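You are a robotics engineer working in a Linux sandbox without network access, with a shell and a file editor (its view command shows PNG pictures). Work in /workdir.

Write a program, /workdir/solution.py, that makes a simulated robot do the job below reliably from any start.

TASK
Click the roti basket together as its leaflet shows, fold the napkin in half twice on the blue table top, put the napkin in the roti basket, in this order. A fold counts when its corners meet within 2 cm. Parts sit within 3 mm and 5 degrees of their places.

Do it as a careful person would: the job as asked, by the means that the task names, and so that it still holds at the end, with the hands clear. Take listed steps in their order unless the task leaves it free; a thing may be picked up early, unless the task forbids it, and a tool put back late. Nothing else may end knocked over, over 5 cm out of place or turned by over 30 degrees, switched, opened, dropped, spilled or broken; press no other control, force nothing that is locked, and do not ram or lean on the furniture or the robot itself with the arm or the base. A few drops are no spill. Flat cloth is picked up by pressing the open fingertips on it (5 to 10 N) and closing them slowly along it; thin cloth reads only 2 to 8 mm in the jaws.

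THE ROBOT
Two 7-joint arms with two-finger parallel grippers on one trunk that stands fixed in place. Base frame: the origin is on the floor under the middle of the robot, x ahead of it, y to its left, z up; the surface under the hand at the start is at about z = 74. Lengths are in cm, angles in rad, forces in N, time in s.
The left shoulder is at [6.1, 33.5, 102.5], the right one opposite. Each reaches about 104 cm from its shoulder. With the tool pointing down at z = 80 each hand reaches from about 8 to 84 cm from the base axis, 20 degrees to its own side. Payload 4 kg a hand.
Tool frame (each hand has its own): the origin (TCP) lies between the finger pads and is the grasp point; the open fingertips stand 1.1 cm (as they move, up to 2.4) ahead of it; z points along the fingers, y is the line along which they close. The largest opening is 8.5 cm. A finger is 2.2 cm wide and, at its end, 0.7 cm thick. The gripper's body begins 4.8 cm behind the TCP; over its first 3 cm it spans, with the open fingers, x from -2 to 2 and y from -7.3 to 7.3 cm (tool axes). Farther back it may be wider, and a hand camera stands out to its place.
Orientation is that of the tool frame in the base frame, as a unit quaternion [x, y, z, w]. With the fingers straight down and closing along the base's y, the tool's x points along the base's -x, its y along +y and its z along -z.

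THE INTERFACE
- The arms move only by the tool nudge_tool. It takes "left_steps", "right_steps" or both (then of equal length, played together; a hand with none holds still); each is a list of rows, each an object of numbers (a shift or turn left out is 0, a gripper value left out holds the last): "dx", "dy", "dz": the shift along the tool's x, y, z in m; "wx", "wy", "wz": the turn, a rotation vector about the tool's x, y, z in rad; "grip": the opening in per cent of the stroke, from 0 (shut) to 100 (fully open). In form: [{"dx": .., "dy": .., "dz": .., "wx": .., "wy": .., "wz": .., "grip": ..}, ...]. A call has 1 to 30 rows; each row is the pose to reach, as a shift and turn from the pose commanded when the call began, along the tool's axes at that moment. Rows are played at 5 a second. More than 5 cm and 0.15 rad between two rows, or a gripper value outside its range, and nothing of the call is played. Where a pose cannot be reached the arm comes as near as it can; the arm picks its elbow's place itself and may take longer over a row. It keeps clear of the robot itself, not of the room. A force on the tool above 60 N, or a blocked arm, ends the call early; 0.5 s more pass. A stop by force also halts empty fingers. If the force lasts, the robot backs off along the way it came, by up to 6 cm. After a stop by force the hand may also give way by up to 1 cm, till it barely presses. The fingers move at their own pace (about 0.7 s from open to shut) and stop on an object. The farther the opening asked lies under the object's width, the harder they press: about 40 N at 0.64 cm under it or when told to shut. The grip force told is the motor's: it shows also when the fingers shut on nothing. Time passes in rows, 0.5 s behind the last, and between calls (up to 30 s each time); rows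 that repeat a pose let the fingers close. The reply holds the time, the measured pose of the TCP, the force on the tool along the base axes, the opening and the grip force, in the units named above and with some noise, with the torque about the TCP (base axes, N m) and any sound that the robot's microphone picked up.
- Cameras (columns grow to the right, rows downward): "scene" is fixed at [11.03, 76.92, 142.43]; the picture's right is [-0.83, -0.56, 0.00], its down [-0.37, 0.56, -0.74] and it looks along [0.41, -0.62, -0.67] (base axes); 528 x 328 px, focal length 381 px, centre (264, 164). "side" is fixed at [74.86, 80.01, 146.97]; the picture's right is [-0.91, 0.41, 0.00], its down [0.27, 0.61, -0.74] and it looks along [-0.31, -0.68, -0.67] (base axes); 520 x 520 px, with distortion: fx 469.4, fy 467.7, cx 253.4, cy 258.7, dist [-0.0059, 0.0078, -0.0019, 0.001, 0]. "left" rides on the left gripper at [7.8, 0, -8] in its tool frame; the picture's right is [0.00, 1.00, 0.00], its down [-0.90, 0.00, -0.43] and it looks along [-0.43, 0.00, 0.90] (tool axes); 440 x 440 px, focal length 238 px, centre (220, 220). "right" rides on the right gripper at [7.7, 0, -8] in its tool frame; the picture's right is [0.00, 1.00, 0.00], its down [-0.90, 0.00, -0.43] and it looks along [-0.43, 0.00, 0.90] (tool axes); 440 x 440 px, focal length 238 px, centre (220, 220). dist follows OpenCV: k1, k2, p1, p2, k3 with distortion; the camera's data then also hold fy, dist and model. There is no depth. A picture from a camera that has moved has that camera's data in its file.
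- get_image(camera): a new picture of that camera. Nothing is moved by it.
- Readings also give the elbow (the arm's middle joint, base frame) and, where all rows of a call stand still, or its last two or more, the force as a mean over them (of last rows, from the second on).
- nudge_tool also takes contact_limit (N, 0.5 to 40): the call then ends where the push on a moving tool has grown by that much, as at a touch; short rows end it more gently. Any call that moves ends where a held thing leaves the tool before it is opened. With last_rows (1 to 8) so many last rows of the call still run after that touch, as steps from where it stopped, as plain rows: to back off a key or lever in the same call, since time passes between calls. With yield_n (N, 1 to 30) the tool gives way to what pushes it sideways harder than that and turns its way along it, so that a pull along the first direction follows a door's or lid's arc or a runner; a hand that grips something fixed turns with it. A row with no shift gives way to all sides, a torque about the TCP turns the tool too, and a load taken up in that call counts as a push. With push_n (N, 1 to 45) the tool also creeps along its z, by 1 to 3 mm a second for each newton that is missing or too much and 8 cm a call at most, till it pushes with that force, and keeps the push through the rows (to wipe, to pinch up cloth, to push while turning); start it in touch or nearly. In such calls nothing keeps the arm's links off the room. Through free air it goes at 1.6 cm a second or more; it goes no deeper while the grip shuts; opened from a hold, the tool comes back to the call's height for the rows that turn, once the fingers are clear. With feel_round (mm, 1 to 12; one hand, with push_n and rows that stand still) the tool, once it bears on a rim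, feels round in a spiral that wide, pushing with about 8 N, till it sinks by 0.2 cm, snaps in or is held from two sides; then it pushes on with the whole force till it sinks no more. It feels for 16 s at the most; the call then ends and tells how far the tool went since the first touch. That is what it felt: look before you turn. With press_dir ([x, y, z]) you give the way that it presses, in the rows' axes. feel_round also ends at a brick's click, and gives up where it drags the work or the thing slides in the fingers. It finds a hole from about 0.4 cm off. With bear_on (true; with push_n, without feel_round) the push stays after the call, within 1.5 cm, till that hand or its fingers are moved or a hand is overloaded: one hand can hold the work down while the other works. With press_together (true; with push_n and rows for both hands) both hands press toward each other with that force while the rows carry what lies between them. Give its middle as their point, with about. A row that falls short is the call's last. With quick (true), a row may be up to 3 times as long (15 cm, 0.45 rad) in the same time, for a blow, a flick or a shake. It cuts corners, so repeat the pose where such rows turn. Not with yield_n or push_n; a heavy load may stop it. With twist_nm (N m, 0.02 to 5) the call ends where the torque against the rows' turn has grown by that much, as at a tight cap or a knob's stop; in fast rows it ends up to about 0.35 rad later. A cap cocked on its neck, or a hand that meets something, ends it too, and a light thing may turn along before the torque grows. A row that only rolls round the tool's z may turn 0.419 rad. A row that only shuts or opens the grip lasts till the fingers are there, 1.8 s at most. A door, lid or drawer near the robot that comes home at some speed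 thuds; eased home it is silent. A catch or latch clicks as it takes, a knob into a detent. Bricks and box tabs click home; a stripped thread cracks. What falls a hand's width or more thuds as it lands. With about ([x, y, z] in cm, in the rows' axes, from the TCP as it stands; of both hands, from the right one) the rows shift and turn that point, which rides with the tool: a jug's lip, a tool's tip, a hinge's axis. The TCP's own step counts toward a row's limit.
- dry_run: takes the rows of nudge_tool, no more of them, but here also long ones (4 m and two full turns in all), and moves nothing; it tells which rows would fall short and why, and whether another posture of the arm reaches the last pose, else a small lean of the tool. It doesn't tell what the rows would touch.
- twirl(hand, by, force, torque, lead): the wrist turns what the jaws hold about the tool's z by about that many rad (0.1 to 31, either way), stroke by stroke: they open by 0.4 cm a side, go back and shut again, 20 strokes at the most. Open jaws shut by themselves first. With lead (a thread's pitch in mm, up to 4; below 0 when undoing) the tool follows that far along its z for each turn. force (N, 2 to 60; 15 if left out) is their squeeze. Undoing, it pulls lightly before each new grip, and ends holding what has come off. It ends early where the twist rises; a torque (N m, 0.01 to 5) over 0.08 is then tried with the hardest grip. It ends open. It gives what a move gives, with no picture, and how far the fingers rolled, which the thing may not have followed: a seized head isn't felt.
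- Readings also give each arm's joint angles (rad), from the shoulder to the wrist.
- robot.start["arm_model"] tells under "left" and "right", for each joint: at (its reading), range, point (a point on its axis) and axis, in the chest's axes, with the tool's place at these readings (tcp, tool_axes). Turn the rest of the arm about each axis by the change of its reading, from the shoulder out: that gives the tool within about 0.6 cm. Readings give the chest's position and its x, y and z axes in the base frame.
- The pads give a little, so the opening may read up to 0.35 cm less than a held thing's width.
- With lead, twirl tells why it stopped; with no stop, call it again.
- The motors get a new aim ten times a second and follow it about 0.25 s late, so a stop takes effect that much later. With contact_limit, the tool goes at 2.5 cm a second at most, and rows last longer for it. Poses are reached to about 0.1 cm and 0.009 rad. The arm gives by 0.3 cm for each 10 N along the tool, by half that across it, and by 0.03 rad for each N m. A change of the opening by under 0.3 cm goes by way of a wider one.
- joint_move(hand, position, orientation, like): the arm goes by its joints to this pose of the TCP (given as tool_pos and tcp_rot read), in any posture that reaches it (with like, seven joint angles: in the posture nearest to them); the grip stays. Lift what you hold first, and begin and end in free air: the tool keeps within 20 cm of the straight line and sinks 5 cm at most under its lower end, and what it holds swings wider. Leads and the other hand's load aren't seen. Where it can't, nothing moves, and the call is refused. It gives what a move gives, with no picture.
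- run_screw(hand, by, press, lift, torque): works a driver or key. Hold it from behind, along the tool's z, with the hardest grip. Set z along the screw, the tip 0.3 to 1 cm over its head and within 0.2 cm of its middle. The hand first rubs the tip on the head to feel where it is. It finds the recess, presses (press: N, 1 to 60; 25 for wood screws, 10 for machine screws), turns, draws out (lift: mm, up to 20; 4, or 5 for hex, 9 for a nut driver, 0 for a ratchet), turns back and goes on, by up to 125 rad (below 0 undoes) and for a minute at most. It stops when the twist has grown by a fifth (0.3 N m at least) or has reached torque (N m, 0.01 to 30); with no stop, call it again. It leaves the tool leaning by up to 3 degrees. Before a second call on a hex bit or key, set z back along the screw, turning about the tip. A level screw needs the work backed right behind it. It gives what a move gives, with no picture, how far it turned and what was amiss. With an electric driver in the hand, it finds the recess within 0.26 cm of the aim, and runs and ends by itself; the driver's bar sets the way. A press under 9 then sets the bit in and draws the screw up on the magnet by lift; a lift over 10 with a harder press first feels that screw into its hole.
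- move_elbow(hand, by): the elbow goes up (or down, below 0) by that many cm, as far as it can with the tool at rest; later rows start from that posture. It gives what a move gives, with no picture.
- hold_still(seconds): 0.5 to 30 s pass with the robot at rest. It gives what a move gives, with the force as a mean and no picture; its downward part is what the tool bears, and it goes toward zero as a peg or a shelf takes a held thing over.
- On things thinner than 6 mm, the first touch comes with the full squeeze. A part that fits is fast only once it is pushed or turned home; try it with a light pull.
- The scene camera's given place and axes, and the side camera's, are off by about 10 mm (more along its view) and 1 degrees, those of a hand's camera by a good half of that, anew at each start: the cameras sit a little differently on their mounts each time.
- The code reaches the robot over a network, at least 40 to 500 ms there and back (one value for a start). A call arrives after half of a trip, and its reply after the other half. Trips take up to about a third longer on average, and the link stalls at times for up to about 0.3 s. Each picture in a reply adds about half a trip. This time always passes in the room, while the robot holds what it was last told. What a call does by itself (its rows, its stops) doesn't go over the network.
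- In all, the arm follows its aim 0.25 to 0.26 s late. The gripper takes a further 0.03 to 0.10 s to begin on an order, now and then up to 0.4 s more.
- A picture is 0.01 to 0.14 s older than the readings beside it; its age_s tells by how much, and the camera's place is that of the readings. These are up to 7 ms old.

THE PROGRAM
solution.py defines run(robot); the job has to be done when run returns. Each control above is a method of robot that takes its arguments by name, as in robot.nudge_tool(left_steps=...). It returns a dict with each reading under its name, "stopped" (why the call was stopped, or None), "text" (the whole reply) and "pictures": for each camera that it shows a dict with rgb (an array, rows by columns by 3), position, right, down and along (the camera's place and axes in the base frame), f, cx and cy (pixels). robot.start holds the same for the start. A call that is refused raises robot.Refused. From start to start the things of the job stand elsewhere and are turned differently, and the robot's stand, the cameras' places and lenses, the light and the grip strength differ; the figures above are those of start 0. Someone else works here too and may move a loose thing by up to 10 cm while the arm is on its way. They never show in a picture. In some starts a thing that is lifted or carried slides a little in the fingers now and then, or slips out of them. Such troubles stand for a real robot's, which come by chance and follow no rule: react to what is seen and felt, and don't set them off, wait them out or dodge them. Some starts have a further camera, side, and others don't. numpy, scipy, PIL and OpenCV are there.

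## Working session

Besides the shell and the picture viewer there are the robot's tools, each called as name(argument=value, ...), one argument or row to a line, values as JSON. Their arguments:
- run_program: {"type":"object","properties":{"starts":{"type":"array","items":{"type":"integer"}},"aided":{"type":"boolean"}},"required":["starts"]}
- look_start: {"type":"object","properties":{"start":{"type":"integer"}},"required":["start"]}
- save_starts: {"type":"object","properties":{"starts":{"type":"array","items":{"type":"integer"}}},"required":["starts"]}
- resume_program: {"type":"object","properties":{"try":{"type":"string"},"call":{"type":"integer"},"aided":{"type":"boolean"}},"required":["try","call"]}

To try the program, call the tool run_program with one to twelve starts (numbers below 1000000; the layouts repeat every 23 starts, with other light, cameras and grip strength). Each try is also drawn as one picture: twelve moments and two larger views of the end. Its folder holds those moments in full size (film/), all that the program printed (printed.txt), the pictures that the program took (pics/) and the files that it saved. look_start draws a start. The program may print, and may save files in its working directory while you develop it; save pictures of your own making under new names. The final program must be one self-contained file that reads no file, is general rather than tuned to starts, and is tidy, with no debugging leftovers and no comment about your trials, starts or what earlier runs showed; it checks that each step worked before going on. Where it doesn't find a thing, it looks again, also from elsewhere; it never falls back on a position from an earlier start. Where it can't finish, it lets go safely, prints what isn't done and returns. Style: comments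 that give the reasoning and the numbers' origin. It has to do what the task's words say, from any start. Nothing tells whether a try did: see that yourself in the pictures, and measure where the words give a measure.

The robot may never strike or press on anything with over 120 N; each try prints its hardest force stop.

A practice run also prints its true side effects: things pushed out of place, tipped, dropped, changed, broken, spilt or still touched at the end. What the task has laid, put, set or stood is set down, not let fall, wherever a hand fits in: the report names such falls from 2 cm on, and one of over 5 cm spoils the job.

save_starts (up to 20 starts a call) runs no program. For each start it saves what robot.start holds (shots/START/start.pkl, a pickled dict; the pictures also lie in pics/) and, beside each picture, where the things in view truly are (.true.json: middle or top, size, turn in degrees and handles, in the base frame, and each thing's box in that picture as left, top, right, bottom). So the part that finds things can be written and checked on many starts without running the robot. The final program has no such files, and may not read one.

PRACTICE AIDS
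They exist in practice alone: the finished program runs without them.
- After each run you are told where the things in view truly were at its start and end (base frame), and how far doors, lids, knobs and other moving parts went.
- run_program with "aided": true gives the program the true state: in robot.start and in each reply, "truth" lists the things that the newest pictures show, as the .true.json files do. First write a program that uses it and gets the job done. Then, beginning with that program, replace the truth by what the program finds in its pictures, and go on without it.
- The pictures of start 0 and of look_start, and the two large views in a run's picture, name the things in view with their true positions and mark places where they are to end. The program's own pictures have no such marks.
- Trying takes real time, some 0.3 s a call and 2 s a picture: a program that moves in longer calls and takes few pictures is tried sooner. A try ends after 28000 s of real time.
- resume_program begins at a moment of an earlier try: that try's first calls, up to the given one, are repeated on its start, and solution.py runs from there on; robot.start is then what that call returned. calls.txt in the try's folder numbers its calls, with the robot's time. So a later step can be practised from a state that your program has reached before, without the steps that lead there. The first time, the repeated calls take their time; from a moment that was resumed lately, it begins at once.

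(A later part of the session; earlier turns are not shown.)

```bash
cd /workdir && cat dev2.py m1.py lab.py l9.py t53.py vu.py; cat S L; cat t51.py
```

```text
# ---- dev hooks
import os,sys,pickle,traceback,time
np.set_printoptions(precision=2,suppress=True,linewidth=200)
class D: n=0; fits=[]; truth=[]; rec=None; out=sys.stdout; all={}
NAME={'basket':'roti basket','grid':'steam grid','trim':'rim trim','handle':'basket handle'}
def tpose(t):
    n=t['name']; x,y,z=t['centre']
    dy,dz={'steam grid':(90,-0.05),'rim trim':(0,0.65),'basket handle':(90,2.05),'roti basket':(0,-2.25)}[n]
    return flat(x,y,t['yaw']+dy,z+dz)
def terr(shape,P):
    T=[t for t in D.truth if t['name']==NAME.get(shape.name) and 'centre' in t]
    if not T: return 'no truth'
    t=min(T,key=lambda t:np.linalg.norm(tpose(t).p-P.p)); e=tpose(t).inverse()@P
    return f"err {e.p} {wrap(e.yaw,180):.1f} tilt {np.degrees(np.arccos(min(1,P.R[2,2]))):.1f}/{t['tilt']}"
def nums(P): return np.r_[P.p,np.degrees(Rotation.from_matrix(P.R).as_rotvec())]
def pp(P): return None if P is None else (P.p,P.R)
def save(**k):
    D.rec.update(k); pickle.dump(D.rec,open(D.rec['file'],'wb'))
def hook(cls,name):
    def deco(f):
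        old=getattr(cls,name); setattr(cls,name,lambda s,*a,**k:f(old,s,*a,**k))
    return deco
@hook(Scene,'look')
def _(old,s,hand,tag=None):
    r=s.arms.robot.get_image(camera=hand); p=r['pictures'][hand]; D.n+=1; D.truth=r.get('truth') or []
    f=sys._getframe(2); f=f.f_back if f.f_code.co_name.startswith('<') else f
    tag=f"{D.n:03d}_{tag or f.f_code.co_name}_{hand[0]}"; cv2.imwrite(tag+'.png',p['rgb'][...,::-1])
    D.rec=dict(file=tag+'.pkl',cam=hand,pic=p,truth=D.truth,mount=pp(s.mount[hand]),last={k:v for k,v in s.arms.reply.items() if k not in('pictures','truth')},
        loose={sh.name:[pp(x) for x in v] for sh,v in s.loose.items()},seated=[(sh.name,pp(x)) for sh,x in s.seated],bounds=(s.near_edge,s.right_end)); save()
    for t in D.truth:
        if 'centre' in t and 'tilt' in t and t['name'].startswith(('roti basket l',)): D.all['leaf']=t
    return View(p,s.mount[hand],s.arms.pose(hand),s.arms.opening(hand))
@hook(Arms,'nudge')
def _(old,s,**k):
    old(s,**k); r=s.reply; notes=[l[:140] for l in r['text'].split('\n') if 'reach' in l or 'heard' in l]
    if r['stopped'] or notes:
        h=[h for h in HANDS if h+'_steps' in k][0]
        print('    !',h[0],r['t'],np.array(r[h+'_tool_pos']),'F',r[h+'_wrist_force'],(r['stopped'] or '').replace('the force on the tool changed','')[:90],notes)
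_fit=fit
def fit(view,shape,pose,freedom,axes=None,reaches=(8,4,2)):
    P,sup=_fit(view,shape,pose,freedom,axes,reaches); who=sys._getframe(1).f_code.co_name
    if who in('pick','confirm'):
        print(f"   {D.n:03d} {who} {shape.name} sup {sup:.2f} moved {np.linalg.norm(P.p-pose.p):.2f}",terr(shape,P)); save(**{'fit_'+shape.name:(pp(pose),pp(P),sup)})
    D.fits.append((P,sup))
    if who=='measure_held': D.sups.append(round(float(sup),2))
    return P,sup
@hook(Scene,'refine')
def _(old,s,view,shape,expected,start=None):
    D.fits=[]
    try: return old(s,view,shape,expected,start)
    finally:
        P,sup=max(D.fits,key=lambda f:f[1]); print(f"   {D.n:03d} refine {shape.name} sup {sup:.2f}/{D.fits[0][1]:.2f} moved {np.linalg.norm(P.p-expected.p):.2f}",terr(shape,P)); save(**{'fit_'+shape.name:(pp(start or expected),pp(P),sup)})
@hook(Scene,'sightings')
def _(old,s,view,shape,middle,half,*a):
    f=old(s,view,shape,middle,half,*a)
    if half>12: print(f"   {D.n:03d} sight {shape.name}",[(round(float(a),2),p.p[:2].round(1).tolist(),round(float(p.yaw))) for a,p in f])
    return f
@hook(Scene,'calibrate')
def _(old,s,hand): old(s,hand); print('mount',hand,nums(s.mount[hand]),s.arms.reply['t'])
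@hook(Assembly,'choose')
def _(old,s,part,seats):
    pose,p=old(s,part,seats); z=(pose@p.take).R[:,2]
    print(f"== {part.shape.name:6s} {p.hand:5s} t {s.arms.reply['t']:.0f} cost {p.cost:5.2f} at {pose.p[:2].round(1)} {pose.yaw:4.0f} lean x{np.degrees(np.arcsin(z[0])):3.0f} y{np.degrees(np.arcsin(z[1])):3.0f} cam {(pose@p.take).yaw:4.0f}->{(p.goal@p.hold).yaw:4.0f} to {p.goal.p.round(1)} {p.goal.yaw:4.0f} {'' if p.seat else 'STOP'}"); return pose,p
@hook(Assembly,'pick')
def _(old,s,part,pose,plan):
    try: return old(s,part,pose,plan)
    finally: print('   grip',s.arms.opening(plan.hand),s.arms.reply[plan.hand+'_grasp_force'])
@hook(Assembly,'measure_held')
def _(old,s,view,part,guesses,margin):
    D.sups=[]; h=old(s,view,part,guesses,margin)
    print(f"   {D.n:03d} held",D.sups,'change',nums(guesses[-1].inverse()@h),terr(part.shape,view.camera@h)); save(held=(part.shape.name,pp(guesses[-1]),pp(h))); return h
def seat_err(s,hand,part,tool):
    s.scene.look(hand,'in'); B=[t for t in D.truth if t['name']=='roti basket' and 'centre' in t]; T=[t for t in D.truth if t['name']==NAME[part.shape.name]]
    if B and T:
        t=min(T,key=lambda t:np.linalg.norm(tpose(t).p-tool.p)); e=min(((tpose(B[0])@seat).inverse()@tpose(t) for seat in part.seats),key=lambda e:np.linalg.norm(e.p)); return f"true {e.p} {wrap(e.yaw,180):.0f} tilt {t['tilt']}"
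    return ''
@hook(Assembly,'seat')
def _(old,s,hand,part,tool,over,out,attempt):
    a=s.arms; ok=(globals().get('SEAT') or (lambda o,*x:o(*x)))(old,s,hand,part,tool,over,out,attempt); F=a.reply[hand+'_wrist_force']
    print(f"RES {part.shape.name} #{attempt} {'OK' if ok else 'NO'} short {a.pose(hand).p[2]-tool.p[2]:.2f} F {F}",seat_err(s,hand,part,tool)); return ok
def nap(s,tag,cam='scene'):
    r=s.arms.robot.get_image(camera=cam); D.n+=1; cv2.imwrite(f"{D.n:03d}_{tag}.png",r['pictures'][cam]['rgb'][...,::-1])
    t=[t for t in r.get('truth') or [] if t['name']=='napkin']
    if t:
        c=np.array(t[0]['own_corners']); print('NAP',tag,s.arms.reply['t'],c.tolist(),'top',t[0].get('top_z'),'d',np.array([np.linalg.norm(c[i]-c[j]) for i,j in((0,3),(1,2),(0,1),(2,3),(0,2),(1,3))]),'op',[s.arms.opening(h) for h in HANDS]); return c
@hook(Folding,'middle_line')
def _(old,s):
    m,l,r=old(s); c=np.array([t for t in D.truth if t['name']=='napkin'][0]['own_corners']) if D.truth else None
    print('== napkin',m,l,r,'' if c is None else f"err {m-c.mean(0)} {l-(c[0]+c[3])/2} {r-(c[1]+c[2])/2}"); return m,l,r
@hook(Folding,'pinch')
def _(old,s,tools,*a,**k):
    try: old(s,tools,*a,**k)
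    finally: nap(s,'pinch')
@hook(Folding,'fold_once')
def _(old,s,*a): r=old(s,*a); nap(s,'fold1'); return r
@hook(Folding,'fold_again')
def _(old,s,*a): old(s,*a); nap(s,'fold2')
@hook(Folding,'carry')
def _(old,s,paths):
    try: old(s,paths)
    finally: nap(s,'carry')
def start_log():
    sys.stdout=open('log.txt','w',buffering=1); D.start=int(os.getcwd().split('start')[-1].split('_')[0])
def final(scene):
    T={}
    for cam in('scene','left','right'):
        r=scene.arms.robot.get_image(camera=cam)
        for t in r.get('truth') or []:
            if 'centre' in t: T[t['name'],tuple(t['centre'])]=t
    B=[t for t in T.values() if t['name']=='roti basket']
    for part in(GRIDS,TRIMS,HANDLES):
        for t in T.values():
            if B and t['name']==NAME[part.shape.name]:
                e=min(((tpose(B[0])@seat).inverse()@tpose(t) for seat in part.seats),key=lambda e:np.linalg.norm(e.p)); print('FINAL',part.shape.name,e.p,round(wrap(e.yaw,180)),t['tilt'])
def run(robot):
    start_log(); scene=Scene(Arms(robot)); A,F=Assembly(scene),Folding(scene)
    for st in (scene.first_look,lambda:A.install(GRIDS),lambda:A.install(TRIMS),lambda:A.move_basket(places(scene)[1]),lambda:A.install(HANDLES),lambda:(F.fold(places(scene)[0]),F.put_in())):
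        try: st()
        except Exception as e:
            traceback.print_exc(file=sys.stdout); print('FAIL',e)
            try: withdraw(scene)
            except Exception: traceback.print_exc(file=sys.stdout)
    withdraw(scene); nap(F,'end'); final(scene); print('DONE',scene.arms.reply['t'])
LAY=[0,2,4,5,7,8,11,12,14,15,16,19]
def truth_nap(s):
    r=s.arms.robot.get_image(camera='scene'); t=[t for t in r['truth'] if t['name']=='napkin']
    if not t: r=s.arms.robot.get_image(camera='right'); t=[t for t in r['truth'] if t['name']=='napkin']
    D.pic=r; return t[0]
def state(s,tag,pic=False):
    t=truth_nap(s); c=np.array(t['own_corners']); K=np.array(t['corners']); r=unit((c.mean(0)-K.mean(0))*[1,1,0]); tg=np.cross(UP,r); e=(c[1:]-c[0])
    if pic: D.n+=1; cv2.imwrite(f"{D.n:03d}_{tag}.png",list(D.pic['pictures'].values())[0]['rgb'][...,::-1])
    d=max(np.linalg.norm(a-b) for a in c for b in c)
    print(f"ST {tag:6s} max {d:.1f} t",(e@tg).round(1),'r',(e@r).round(1),'z',(c[:,2]-74).round(1),'top',t.get('top_z'),'op',s.arms.opening('right'),'dir',round(azimuth(r)),'mid',K.mean(0)[:2].round(1)); return c,K
def lab_fold(robot):
    start_log(); scene=Scene(Arms(robot)); F=Folding(scene); a=scene.arms
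    for hand,y in zip(HANDS,(28,-28)): a.unwind(hand,Pose([40,y,112],down(0,25)))
    scene.near_edge,scene.right_end=table_bounds([scene.look(h) for h in HANDS]); scene.survey({NAPKIN:1}); scene.calibrate('right')
    m=scene.loose[NAPKIN][0].p; crease=np.array([max(m[0]-14,scene.near_edge+6),max(m[1],-4),74.])
    F.fold(crease); return scene,F,a,crease
def resume(robot):
    import glob,fcntl
    start_log()
    with open(f'/workdir/q{D.start}.txt','r+') as f:
        fcntl.flock(f,fcntl.LOCK_EX); L=f.read().splitlines(); f.seek(0); f.truncate(); f.write(''.join(l+'\n' for l in L[1:]))
    V=eval(L[0]); print('VAR',V)
    recs=[pickle.load(open(f,'rb')) for f in sorted(glob.glob(f"/workdir/runs/{V['run']:03d}_start{D.start}/*.pkl"))]
    st=pickle.load(open(f'/workdir/shots/{D.start%23}/start.pkl','rb')); r=robot.nudge_tool(right_steps=[{}])
    class R: pass
    p=R(); p.start=st; a=Arms(p); a.robot=robot; a.reply=r; a.aim={h:a.pose(h) for h in HANDS}
    d=[x for x in recs if x['last']['t']>=r['t']-2][0]; s=Scene(a); SH={x.name:x for x in s.loose}; s.near_edge,s.right_end=d['bounds']
    for n,v in d['loose'].items(): s.loose[SH[n]]=[Pose(*x) for x in v]
    s.seated=[(SH[n],Pose(*x)) for n,x in d['seated']]
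    for x in recs: s.mount[x['cam']]=Pose(*x['mount'])
    return s,Folding(s),a,V
def views(scene,hand,at,tag):
    for k,(x,y,h) in enumerate(((0,0,27),(0,7,24),(0,-7,24),(-7,0,24))):
        try:
            axes=down(0,8); scene.arms.travel(hand,Pose(at_height(at.p,TABLE)+(x,y,h)-axes@CAMERA,axes),STROKE); scene.look(hand,tag); save(drop=pp(at))
        except Exception as e: print('view',e)
    print('DROP',tag,D.n,at.p,round(at.yaw),'basket',scene.basket.p,round(scene.basket.yaw),[{k:t.get(k) for k in('centre','yaw','tilt')} for t in D.truth if t['name']==NAME[tag[4:]]])
def drop(A,part,where,rng):
    scene,arms=A.scene,A.arms
    for _ in range(5):
        seats=[s for s in part.seats if s not in [x for _,x in scene.seated]]
        pose,plan=A.choose(part,seats[:len(scene.loose[part.shape])])
        try:
            pose=A.approach(plan.hand,part.shape,pose,plan.take,part.gape)
            if pose is None: continue
            A.pick(part,pose,plan)
            if not plan.seat and where!='table':
                A.carry(part,plan,pose,plan.goal); A.set_down(part,plan); continue
            way=unit(at_height(pose.p-plan.goal.p,0))
            if where=='table': goal=Pose(pose.p+rng.uniform(0.3,0.6)*(plan.goal.p-pose.p) if part is not TRIMS else pose.p,pose.R)
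            else: goal=Pose(plan.goal.p+where*way+rng.normal(0,0.7,3),turn(UP,rng.normal(0,1.3*where+1))@plan.goal.R)
            A.carry(part,plan,pose,goal); h=plan.hand; T=arms.pose(h)
            if where=='table': arms.go(h,Pose(at_height(T.p,(flat(0,0,0,TABLE+part.shape.rest+rng.choice([2.5,5]))@plan.hold).p[2]),T.R)); T=arms.pose(h)
            v=rng.choice([0,1.5,3]); arms.play({h:[T.shifted(-way*v*k) for k in(1,2,3)]},grip=4)
            at=arms.pose(h)@plan.hold.inverse(); print('speed',v,'where',where)
            arms.go(h,arms.pose(h).shifted(6*UP)); views(scene,h,at,'drop'+part.shape.name); return
        except Mishap as e:
            print('MISHAP',e); h=plan.hand; at=arms.pose(h)@plan.hold.inverse(); A.let_go(h,part.gape)
            if 'slip' in str(e): return views(scene,h,at,'drop'+part.shape.name)
def run(robot):
    start_log(); scene=Scene(Arms(robot)); A=Assembly(scene); rng=np.random.default_rng(D.start); k=D.start%12
    scene.first_look()
    def one():
        if k%3: A.install(GRIDS._replace(seats=[min(GRIDS.seats,key=lambda s:rng.random())]))
    def first():
        for _ in range(4):
            if k%3==0 or scene.seated: return
            pose,plan=A.choose(GRIDS,GRIDS.seats); pose=A.approach(plan.hand,GRID,pose,plan.take,2.4)
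            if pose is None: continue
            held=A.pick(GRIDS,pose,plan)
            if plan.seat: A.carry(GRIDS,plan,pose,plan.goal.shifted(A.aside(GRIDS,plan.goal,plan.hold))); A.insert(GRIDS,plan,held)
            else: A.carry(GRIDS,plan,pose,plan.goal); A.set_down(GRIDS,plan)
    for st in (first,lambda:drop(A,GRIDS,[1,3,5,7,9,11,13,15,2,6,10,14][k],rng),lambda:drop(A,TRIMS,'table',rng),lambda:drop(A,TRIMS,k%4*1.5,rng),lambda:drop(A,HANDLES,'table',rng)):
        try: st()
        except Exception as e:
            traceback.print_exc(file=sys.stdout); print('FAIL',e)
            try: withdraw(scene)
            except Exception: traceback.print_exc(file=sys.stdout)
    print('DONE',scene.arms.reply['t'])
from vu import *
def spine():
    bend=[np.array([1.8,0,-1.42])+1.42*np.array([np.sin(a),0,np.cos(a)]) for a in np.radians(range(10,90,15))]
    half=np.vstack([spread(np.arange(.2,1.9,.4),[0]),bend,[(3.22,0,z) for z in np.arange(-1.5,-4.6,-.4)]])
    return np.vstack([half,half*[-1,1,1]])
LIE=Pose([0,0,0],turn([1,0,0],90))
lying=LIE.point(spine())
F={'grid':GRID,'trim':Shape('trim',1.3,(8.5,.6,0),(0.6,0),[('rod',1,spread(np.arange(-8.1,8.2,.3),[0],-.15)),('rod',-.3,spread(np.arange(-8,8.1,.5),(-1.2,1.2),-.15))]),
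   'handle':Shape('handle',.6,(3.9,2.5,.5),(0.6,0),[('rod',1,lying*[1,1,0]),('rod',-.5,spread(np.arange(-2,2.1,.5),(1.2,2,3,4)))],yaws=range(0,360,6))}
def likeness(views,shape,N):
    axes=Rotation.from_euler('xyz',N[:,3:],degrees=True).as_matrix(); score=0
    for colour,weight,points in shape.marks:
        world=N[:,None,:3]+points@axes.transpose(0,2,1)
        score=score+weight*np.mean([v.sample(v.colour[colour],world).mean(1) for v in views],0)
    return score
def settle(views,shape,pose,rng,G=20,K=150):
    N=np.array([[*pose.p,0,0,pose.yaw]]); scale=np.array([1,1,1,12 if shape.name!='trim' else 0,6,4])
    for g in range(G):
        kids=N[rng.integers(len(N),size=K)]+scale*rng.normal(size=(K,6))*rng.choice([0,.1,.3,1],size=(K,6))*(1-g/G*0.7)
        N=np.vstack([N,kids]); N=N[N[:,2]>TABLE+shape.rest-.2]; sc=likeness(views,shape,N); o=np.argsort(-sc)[:12]; N=N[o]
    return sc[o[0]],N[0]
if __name__=='__main__':
  for n in sys.argv[1].split(','):
    for s in (map(int,sys.argv[2:]) if sys.argv[2:] else range(300,312)):
        fs=sorted(glob.glob(f'runs/051_start{s}/*drop{n}*.pkl')); groups={}
        for f in fs: d=load(f); groups.setdefault(tuple(d['drop'][0].round(2)),[]).append(d)
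        for ds in groups.values():
            d=ds[0]; sc=scene_of(d); views=[mk(x) for x in ds[-3:]]; at=Pose(*d['drop']); sh=F[n]; t0=time.time(); rng=np.random.default_rng(0)
            known=[p for a,p in sc.things() if a.name==n]
            P=[c for fl in (0,1.5,3) for c in search(mk(d),sh,at.p,18,3,TABLE+fl)]; t1=time.time()
            P=[c for c in P if all(distance(c[1],k)>2 for k in known)]; P=sorted(P,key=lambda c:-c[0])[:6]
            R=sorted([settle(views,sh,p,rng) for _,p in P],key=lambda r:-r[0])
            T=[t for t in tru(d,NAME[n]) if all(np.linalg.norm(np.array(t['centre'][:2])-k.p[:2])>1 for k in known)]
            T=[t for t in T if t['centre'][2]>60]
            if not T or not R: print(n,s,'-',[round(r[0],2) for r in R]); continue
            t=min(T,key=lambda t:np.linalg.norm(np.array(t['centre'])-at.p)); sco,N=R[0]; Pz=Pose(N[:3],Rotation.from_euler('xyz',N[3:],degrees=True).as_matrix())
            c=Pz.point({'grid':[0,0,.05],'trim':[0,0,-.65],'handle':[0,2.05,0]}[n])
            print(n,s,f'{sco:.2f}','err',c-t['centre'],f"yaw {wrap(N[5]-t['yaw']-(n!='trim')*90,180):.0f} tilt {np.degrees(np.arccos(Pz.R[2,2])):.0f}/{t['tilt']}",'off %.0f'%np.linalg.norm((c-at.p)[:2]),[f'{r[0]:.2f}'+('' if np.linalg.norm(r[1][:3]-N[:3])>.6 else '=') for r in R[1:]],f'{t1-t0:.1f} {time.time()-t1:.1f}s')
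# offline prelude for pkl files of dev2.py
import itertools,glob,pickle,sys,time,os
for f in('p1_motion.py','p2_vision.py','p3_scene.py','p4_basket.py'): exec(open(f).read())
np.set_printoptions(precision=2,suppress=True,linewidth=200)
from mont import montage
def load(f): return pickle.load(open(f,'rb'))
SH={s.name:s for s in(BASKET,GRID,TRIM,HANDLE,HOLDER,NAPKIN,LEAFLET)}
NAME={'basket':'roti basket','grid':'steam grid','trim':'rim trim','handle':'basket handle'}
def tpose(t):
    n=t['name']; x,y,z=t['centre']
    dy,dz={'steam grid':(90,-0.05),'rim trim':(0,0.65),'basket handle':(90,2.05),'roti basket':(0,-2.25)}[n]
    return flat(x,y,t['yaw']+dy,z+dz)
def tru(d,name): return [t for t in d['truth'] if t['name']==name and 'centre' in t]
def tool_of(d): h=d['cam']; return Pose(d['last'][h+'_tool_pos'],Rotation.from_quat(d['last'][h+'_tcp_rot']).as_matrix())
def mk(d): return View(d['pic'],Pose(*d['mount']),tool_of(d),d['last'][d['cam']+'_opening'])
def V(r,s,n):
    f=sorted(glob.glob(f'runs/{r:03d}_start{s}/{n:03d}_*.pkl' if isinstance(n,int) else f'runs/{r:03d}_start{s}/*{n}*.pkl'))[0]; d=load(f); return mk(d),d
def nums(P): return np.r_[P.p,np.degrees(Rotation.from_matrix(P.R).as_rotvec())]
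def err(P,T): e=T.inverse()@P; return np.r_[e.p,wrap(e.yaw,180)]
def big(v,z=2): return cv2.resize(v.rgb[...,::-1].astype(np.uint8),None,fx=z,fy=z,interpolation=cv2.INTER_CUBIC)
def overlay(v,z=2,crop=None,im=None):
    im=big(v,z) if im is None else im; px,out,off,w,g,_=v.last
    for p,o,f,ww,gg in zip(px,out,off,w,g):
        q=(p+(f+gg)*o+.5)*z-.5; cv2.circle(im,tuple(int(x) for x in np.round(q)),1,(0,200,0) if ww>.5 and abs(gg)<1 else (255,0,255) if ww>.5 else (0,255,255),-1)
    return im if crop is None else im[crop[1]*z:crop[3]*z,crop[0]*z:crop[2]*z]
class FA:
    pass
def scene_of(d):
    s=Scene(FA()); s.near_edge,s.right_end=d['bounds']
    for n,v in d['loose'].items(): s.loose[SH[n]]=[Pose(*x) for x in v]
    s.seated=[(SH[n],Pose(*x)) for n,x in d['seated']]
    return s
def heldpose(r,s,n):
    for f in sorted(glob.glob(f'runs/{r:03d}_start{s}/*_insert_*.pkl'))[::-1]:
        if int(os.path.basename(f)[:3])<=n and "held" in load(f):
            h=load(f)['held']; return SH[h[0]],Pose(*h[2])
#!/bin/sh
# S RUN [starts]: cloth summary
r=$1; shift; [ -z "$1" ] && set -- $(ls -d runs/${r}_start* | sed 's/.*start//' | sort -n)
for s in "$@"; do echo "# $s $(grep -h '^VAR' runs/${r}_start$s/log.txt | tr -d "'{}") $(grep -h '^NAP pinch' runs/${r}_start$s/log.txt | head -1 | sed 's/.*top/top/; s/\(d \[[ 0-9.]\{11\}\).*op/\1] op/')"; grep -h '^FAIL\|^ST\|^TR\|looking again' runs/${r}_start$s/log.txt | sed 's/ z \[.*\] / /; s/ op .*//; s/  */ /g' | cut -c1-100; done
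#!/bin/sh
r=$1; shift
for s in "$@"; do echo "#### $s"; sed 's/np.float64//g; s/stopped in row/S/; s/ \[\]$//' runs/${r}_start$s/log.txt | grep -v '^  File\|^    [a-z~^]\|^Trace' | cut -c1-${W:-170}; done
import glob,re,numpy as np
np.set_printoptions(precision=1,suppress=True,linewidth=220)
for r in('038','047','048','049'):
  for f in sorted(glob.glob(f'runs/{r}_start*/log.txt'),key=lambda f:int(f.split('start')[1].split('/')[0])):
    L=open(f).read().splitlines(); g=lambda tag:[np.array(eval(re.search(r'\[\[.*?\]\]',l).group())) for l in L if l.startswith('NAP '+tag)]
    f1,f2,p=g('fold1'),g('fold2'),g('pinch')
    if not f2: continue
    a,b=f1[0],f2[0]; t=np.array([-1,1,0])/2**.5; rr=np.array([1,1,0])/2**.5
    ops=[l.split('op')[-1] for l in L if l.startswith('NAP pinch')][0]
    top=[l.split('top')[1].split()[0] for l in L if l.startswith('NAP pinch')][0]
    print(r,f.split('start')[1].split('/')[0].rjust(2),'f1 D-A',(a[3]-a[0])[:2],'C-B',(a[2]-a[1])[:2],'B-A',(a[1]-a[0])[:2],'| A moved',(b[0]-a[0])[:2],'t',(b[1:]-b[0])@t,'r',(b[1:]-b[0])@rr,'max %.1f'%max(np.linalg.norm(x-y) for x in b for y in b),top,ops)
```

```bash
cd /workdir; grep -h '^== handle' runs/04[789]_start*/log.txt runs/038_start*/log.txt | cut -c1-130 | awk '{print $3}' | sort | uniq -c; grep -h '^== handle' runs/049_start*/log.txt | cut -c1-130; cat mockb.py
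```

```text
     56 left
     40 right
== handle right t 319 cost  1.01 at [67.8 16.8]    0 lean x 35 y  0 cam    0-> -50 to [ 64.7 -35.4  82.1]  -50 
== handle right t 357 cost  1.66 at [67.8 23.8]    0 lean x 15 y 34 cam   -9-> -59 to [ 47.9 -49.2  82.1]  -50 
== handle right t 511 cost  1.20 at [62.8 21.7]    0 lean x 35 y  0 cam    0-> -50 to [ 63.  -32.5  82.2]  -50 
== handle right t 620 cost  1.86 at [62.8 28.7]    0 lean x 15 y 34 cam   -9-> 119 to [ 41.  -46.3  82.1]  128 
== handle left  t 269 cost  1.59 at [67.9 26.8]    0 lean x 35 y 12 cam  -10-> -60 to [ 64.  -27.6  82. ]  -50 
== handle left  t 300 cost  2.17 at [67.9 33.8]    0 lean x 35 y-20 cam   16-> -34 to [ 47.4 -41.7  82.1]  -50 
== handle right t 296 cost  1.71 at [63.1 26.8]    0 lean x 15 y 34 cam   -9-> 121 to [ 44.3 -39.9  82.1]  130 
== handle left  t 331 cost  1.58 at [63.1 33.8]    0 lean x 25 y 14 cam   -7-> -57 to [ 61.  -25.9  82.1]  -50 
== handle right t 295 cost  2.05 at [67.9 26.8]    0 lean x 15 y 34 cam   -9-> 121 to [ 47.6 -42.6  82.1]  130 
== handle left  t 328 cost  1.81 at [67.9 33.8]    0 lean x 35 y 12 cam  -10-> -61 to [ 64.5 -28.6  82.1]  -50 
== handle left  t 269 cost  1.31 at [58.1 31.9]    0 lean x 25 y 14 cam   -7-> -57 to [ 60.1 -22.5  82.2]  -50 
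== handle left  t 302 cost  1.72 at [58.1 38.9]    0 lean x 25 y-23 cam   11-> -39 to [ 43.7 -36.7  82.1]  -50 
== handle right t 285 cost  1.99 at [67.8 26.6]    0 lean x 15 y 34 cam   -9-> 121 to [ 47.2 -42.   82.1]  130 
== handle left  t 318 cost  1.75 at [67.8 33.6]    0 lean x 35 y 12 cam  -10-> -60 to [ 63.9 -28.   82.1]  -50 
== handle left  t 405 cost  1.73 at [73.1 37.1]    3 lean x 34 y 22 cam  -13-> -67 to [ 66.  -24.5  82.1]  -50 
== handle left  t 444 cost  2.04 at [72.7 44.1]    3 lean x 36 y-18 cam   19-> -34 to [ 49.  -38.6  82.1]  -50 
== handle left  t 379 cost  1.75 at [73.2 37.3]    3 lean x 34 y 22 cam  -13-> -67 to [ 67.1 -25.3  82. ]  -50 
== handle left  t 421 cost  2.04 at [72.8 44.3]    3 lean x 36 y-18 cam   19-> -34 to [ 50.  -39.   82.1]  -50 
== handle right t 337 cost  2.08 at [67.6 26.6]    0 lean x 15 y 34 cam   -9-> 121 to [ 47.5 -44.   82.1]  130 
== handle left  t 373 cost  1.94 at [67.6 33.6]    0 lean x 35 y 12 cam  -10-> -60 to [ 64.2 -30.1  82.2]  -50 
== handle right t 288 cost  2.10 at [67.9 26.8]    0 lean x 15 y 34 cam   -9-> 121 to [ 48.2 -45.2  82.1]  130 
== handle left  t 322 cost  2.28 at [67.9 33.8]    0 lean x 35 y 12 cam  -10-> -61 to [ 64.9 -31.3  82.1]  -50 
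== handle right t 293 cost  2.06 at [72.6 21.7]    0 lean x 15 y 34 cam   -9-> -59 to [ 52.2 -46.8  82.1]  -50 
== handle right t 325 cost  3.54 at [72.6 28.7]    0 lean x 35 y 20 cam  164-> 113 to [ 69.  -32.9  82. ]  -50 
"""assembly planning against a fake robot, with the true places"""
import pickle,sys,os,json,glob,time
for f in('p1_motion.py','p2_vision.py','p3_scene.py','p4_basket.py','p5_cloth.py','p6_main.py'): exec(open(f).read())
np.set_printoptions(precision=1,suppress=True,linewidth=200)
G=globals(); Rot=Rotation
src=open('mock.py').read(); exec(src[src.index('class R:'):src.index('r=R(int')])
def tpose(t):
    n=t['name']; x,y,z=t['centre']
    if 'leaflet' in n: return flat(x,y,t['yaw']+180)@flat(0,9.65,0,0)
    dy,dz={'steam grid':(90,-0.0),'rim trim':(0,0.7),'basket handle':(90,2.05),'roti basket':(0,-2.2)}[n]
    return flat(x,y,t['yaw']+dy,z+dz)
class FV:
    def __init__(s,a,h): s.tool=s.camera=a.pose(h)
    def hide(s,*p): pass
Scene.look=lambda s,h:FV(s.arms,h)
def same(s,v,sh,e,start=None): s.loose[sh]=[e]+[p for p in s.loose[sh] if p is not e]; return e
Scene.locate=Scene.refine=Scene.confirm=same
Assembly.close_on=lambda *a:None
Folding.check_hold=lambda *a:None
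search=lambda v,sh,p,h:[(1,sc.loose[NAPKIN][0])]
def cloth_points(v,m,half,z): return flat(m[0],m[1],0,z).point(frame(*[15.2 if half==18 else 7]*2,0,0.1))
fit=lambda v,sh,p,*a:(p,1.0)
Assembly.seat=lambda s,hand,part,tool,*a:s.arms.move(hand,tool) or True
ch=Assembly.choose
def choose(s,part,seats):
    t=time.time(); pose,p=ch(s,part,seats); Arms.opening=lambda a,h:part.width; z=(pose@p.take).R[:,2]
    print(f"  {part.shape.name:6s} {p.hand:5s} cost {p.cost:5.2f} at {pose.p[:2]} {pose.yaw:4.0f} lean x{np.degrees(np.arcsin(z[0])):3.0f} y{np.degrees(np.arcsin(z[1])):3.0f} cam {(pose@p.take).yaw:4.0f}->{(p.goal@p.hold).yaw:4.0f} to {p.goal.p} {p.goal.yaw:4.0f} {'' if p.seat else 'STOP'} {time.time()-t:.1f}s")
    if p.cost>2:
        b=gripper(part.gape); a=s.arms; T=pose@p.take; Q=p.goal@p.hold; L=s.lift(part,pose)[-1]
        print('      take',np.array(a.posture(p.hand,T)),np.array(a.posture(p.hand,T.shifted(L))),{sh.name:round(s.scene.clearance(T.point(b),[pose]+[x for x in s.scene.loose if x is not sh]),1) for sh in(BASKET,LEAFLET,HANDLE)},'goal',np.array(a.posture(p.hand,Q)),np.array(a.posture(p.hand,Q.shifted(s.aside(part,p.goal,p.hold)))),'leaf',[(l.p,round(l.yaw)) for l in s.scene.loose[LEAFLET]])
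    return pose,p
Assembly.choose=choose
lw=Assembly.lowered
def low(s,part,hold,tools):
    w=lw(s,part,hold,tools); print('     LOW',np.array([(t@hold.inverse()).p[2]-74-part.shape.rest for t in w])); return w
if os.environ.get('LOW'): Assembly.lowered=low
for n in map(int,sys.argv[1:]):
    r=R(n); T=[t for f in glob.glob(f'shots/{n}/pics/*.true.json') for t in json.load(open(f))['things']]
    T+=[t for f in glob.glob(f'runs/034_start{n}/0[1-9]*.pkl') for t in pickle.load(open(f,'rb'))['truth'] if 'leaflet' in t['name']]
    D={(t['name'],tuple(t['centre'][:2])):t for t in T if 'centre' in t}
    sc=Scene(Arms(r)); top=[t for t in T if t['name']=='blue table top'][0]['top']; sc.near_edge=top[0]-34.8; sc.right_end=top[1]-61
    for sh,nm in((BASKET,'roti basket'),(GRID,'steam grid'),(TRIM,'rim trim'),(HANDLE,'basket handle'),(LEAFLET,'roti basket leaflet')): sc.loose[sh]=[tpose(t) for (k,_),t in D.items() if k==nm]
    sc.loose[LEAFLET]=sc.loose[LEAFLET][:1]; sc.loose[HOLDER]=[flat(top[0]-2,top[1]+37,0,74.8)]
    c=np.array([t for t in T if t['name']=='napkin'][0]['own_corners']); sc.loose[NAPKIN]=[flat(*c.mean(0)[:2],azimuth(c[1]-c[0]+c[2]-c[3]),74.1)]
    print('##',n,'E',sc.near_edge,'leaflet',len(sc.loose[LEAFLET]),'F',places(sc)[1].p[:2])
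    A,F=Assembly(sc),Folding(sc); A.install(GRIDS); A.install(TRIMS); A.move_basket(places(sc)[1]); A.install(HANDLES); n0=r.n; F.fold(places(sc)[0]); F.put_in(); print('   cloth',[(k[0]-n0,k[1][0],float(v[0]),v[1].round().tolist(),v[2].round().tolist()) for k,v in r.worst.items() if k[0]>n0 and v[0]>0.9])
    w=[(k,v) for k,v in r.worst.items() if v[0]>0.93 and k[0]>4]
    if w: print('   STRAIN',len(w),*max(w,key=lambda kv:kv[1][0]))
```

```bash
cd /workdir && cp -r p1_motion.py p2_vision.py p3_scene.py p4_basket.py p5_cloth.py p6_main.py /tmp/ 2>/dev/null; mkdir -p bak1 && cp p[1-6]_*.py dev2.py bak1/; ls runs/049_start12 | head -80; cat runs/049_start12/printed.txt | head; grep -h '^DROP\|^speed' runs/051_start30[0-3]/log.txt | cut -c1-260
```

```text
001_first_look_l.pkl
001_first_look_l.png
002_first_look_r.pkl
002_first_look_r.png
003_survey_r.pkl
003_survey_r.png
004_calibrate_l.pkl
004_calibrate_l.png
005_calibrate_l.pkl
005_calibrate_l.png
006_calibrate_l.pkl
006_calibrate_l.png
007_calibrate_l.pkl
007_calibrate_l.png
008_calibrate_l.pkl
008_calibrate_l.png
009_calibrate_r.pkl
009_calibrate_r.png
010_calibrate_r.pkl
010_calibrate_r.png
011_calibrate_r.pkl
011_calibrate_r.png
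012_calibrate_r.pkl
012_calibrate_r.png
013_calibrate_r.pkl
013_calibrate_r.png
014_survey_r.pkl
014_survey_r.png
015_survey_l.pkl
015_survey_l.png
016_approach_r.pkl
016_approach_r.png
017_approach_r.pkl
017_approach_r.png
018_pick_r.pkl
018_pick_r.png
019_survey_r.pkl
019_survey_r.png
020_survey_l.pkl
020_survey_l.png
021_approach_r.pkl
021_approach_r.png
022_approach_r.pkl
022_approach_r.png
023_pick_r.pkl
023_pick_r.png
024_survey_r.pkl
024_survey_r.png
025_survey_l.pkl
025_survey_l.png
026_approach_r.pkl
026_approach_r.png
027_survey_r.pkl
027_survey_r.png
028_survey_l.pkl
028_survey_l.png
029_approach_r.pkl
029_approach_r.png
030_survey_r.pkl
030_survey_r.png
031_survey_l.pkl
031_survey_l.png
032_approach_r.pkl
032_approach_r.png
033_approach_r.pkl
033_approach_r.png
034_survey_r.pkl
034_survey_r.png
035_survey_l.pkl
035_survey_l.png
036_approach_r.pkl
036_approach_r.png
037_approach_r.pkl
037_approach_r.png
038_survey_r.pkl
038_survey_r.png
039_survey_l.pkl
039_survey_l.png
040_approach_r.pkl
040_approach_r.png
speed 1.5 where 1
DROP dropgrid 23 [ 55.41 -54.82  81.83] -176 basket [ 55.53 -45.62  73.99] 94 [{'centre': [55.9, -50.5, 75.2], 'yaw': -86.0, 'tilt': 0}, {'centre': [48.8, 29.5, 74.8], 'yaw': -136.0, 'tilt': 0}]
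speed 3.0 where table
DROP drophandle 41 [ 59.95 -32.53  84.16] 0 basket [ 55.53 -45.62  73.99] 94 [{'centre': [68.0, 23.8, 77.2], 'yaw': -90.0, 'tilt': 0}, {'centre': [61.3, -21.4, 74.7], 'yaw': 90.0, 'tilt': 93}]
speed 3.0 where 3
DROP dropgrid 31 [ 56.83 -45.62  81.57] -9 basket [ 55.91 -33.61  74.03] 85 [{'centre': [56.3, -28.2, 75.2], 'yaw': -94.0, 'tilt': 0}, {'centre': [55.5, -37.3, 77.0], 'yaw': -101.0, 'tilt': 10}]
speed 1.5 where table
DROP droptrim 38 [ 43.04 -29.5   80.36] 83 basket [ 55.91 -33.61  74.03] 85 [{'centre': [40.3, -25.7, 74.6], 'yaw': -97.0, 'tilt': 0}, {'centre': [85.8, -35.1, 74.6], 'yaw': -177.0, 'tilt': 0}]
speed 3.0 where 1.5
DROP droptrim 48 [ 59.59 -31.5   81.98] 83 basket [ 55.91 -33.61  74.03] 85 [{'centre': [40.3, -25.7, 74.6], 'yaw': -97.0, 'tilt': 0}, {'centre': [70.4, -35.9, 74.6], 'yaw': -112.0, 'tilt': 0}]
speed 1.5 where table
DROP drophandle 55 [62.04 -5.37 81.69] 0 basket [ 55.91 -33.61  74.03] 85 [{'centre': [68.0, 33.7, 77.2], 'yaw': -90.0, 'tilt': 0}, {'centre': [62.8, 0.5, 74.7], 'yaw': 91.0, 'tilt': 93}]
DROP dropgrid 31 [50.02 43.09 77.37] 70 basket [ 63.43 -31.23  73.98] 74 [{'centre': [48.3, 18.7, 74.9], 'yaw': 180.0, 'tilt': 1}, {'centre': [50.9, 45.8, 74.8], 'yaw': 158.0, 'tilt': 0}]
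speed 3.0 where 3.0
DROP droptrim 41 [ 77.91 -37.92  81.78] 73 basket [ 63.43 -31.23  73.98] 74 [{'centre': [68.8, -32.2, 75.8], 'yaw': -126.0, 'tilt': 5}, {'centre': [76.5, -17.3, 74.6], 'yaw': -76.0, 'tilt': 0}]
speed 1.5 where table
DROP drophandle 48 [69.89 10.79 81.71] 0 basket [ 63.43 -31.23  73.98] 74 [{'centre': [73.0, 43.8, 77.2], 'yaw': -90.0, 'tilt': 0}, {'centre': [71.1, 11.5, 74.6], 'yaw': 91.0, 'tilt': 92}]
speed 3.0 where 7
DROP dropgrid 22 [ 49.45 -46.7   81.77] 3 basket [ 49.99 -39.27  73.97] 91 [{'centre': [49.5, -38.6, 77.4], 'yaw': -89.0, 'tilt': 11}, {'centre': [45.3, 33.2, 74.8], 'yaw': 94.0, 'tilt': 0}]
speed 3.0 where table
DROP droptrim 29 [ 45.31 -37.89  80.24] 86 basket [ 49.99 -39.27  73.97] 91 [{'centre': [36.4, -37.0, 74.6], 'yaw': 86.0, 'tilt': 0}, {'centre': [66.6, -32.6, 74.6], 'yaw': -74.0, 'tilt': 0}]
speed 0.0 where 4.5
DROP droptrim 36 [ 62.4  -36.49  82.04] 93 basket [ 49.99 -39.27  73.97] 91 [{'centre': [36.4, -37.0, 74.6], 'yaw': 86.0, 'tilt': 0}, {'centre': [62.3, -36.7, 74.6], 'yaw': -87.0, 'tilt': 0}]
speed 0.0 where table
DROP drophandle 43 [57.62 -7.17 84.11] 0 basket [ 49.99 -39.27  73.97] 91 [{'centre': [63.0, 28.8, 77.2], 'yaw': -90.0, 'tilt': 0}, {'centre': [57.9, -5.8, 74.6], 'yaw': 92.0, 'tilt': 92}]
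```

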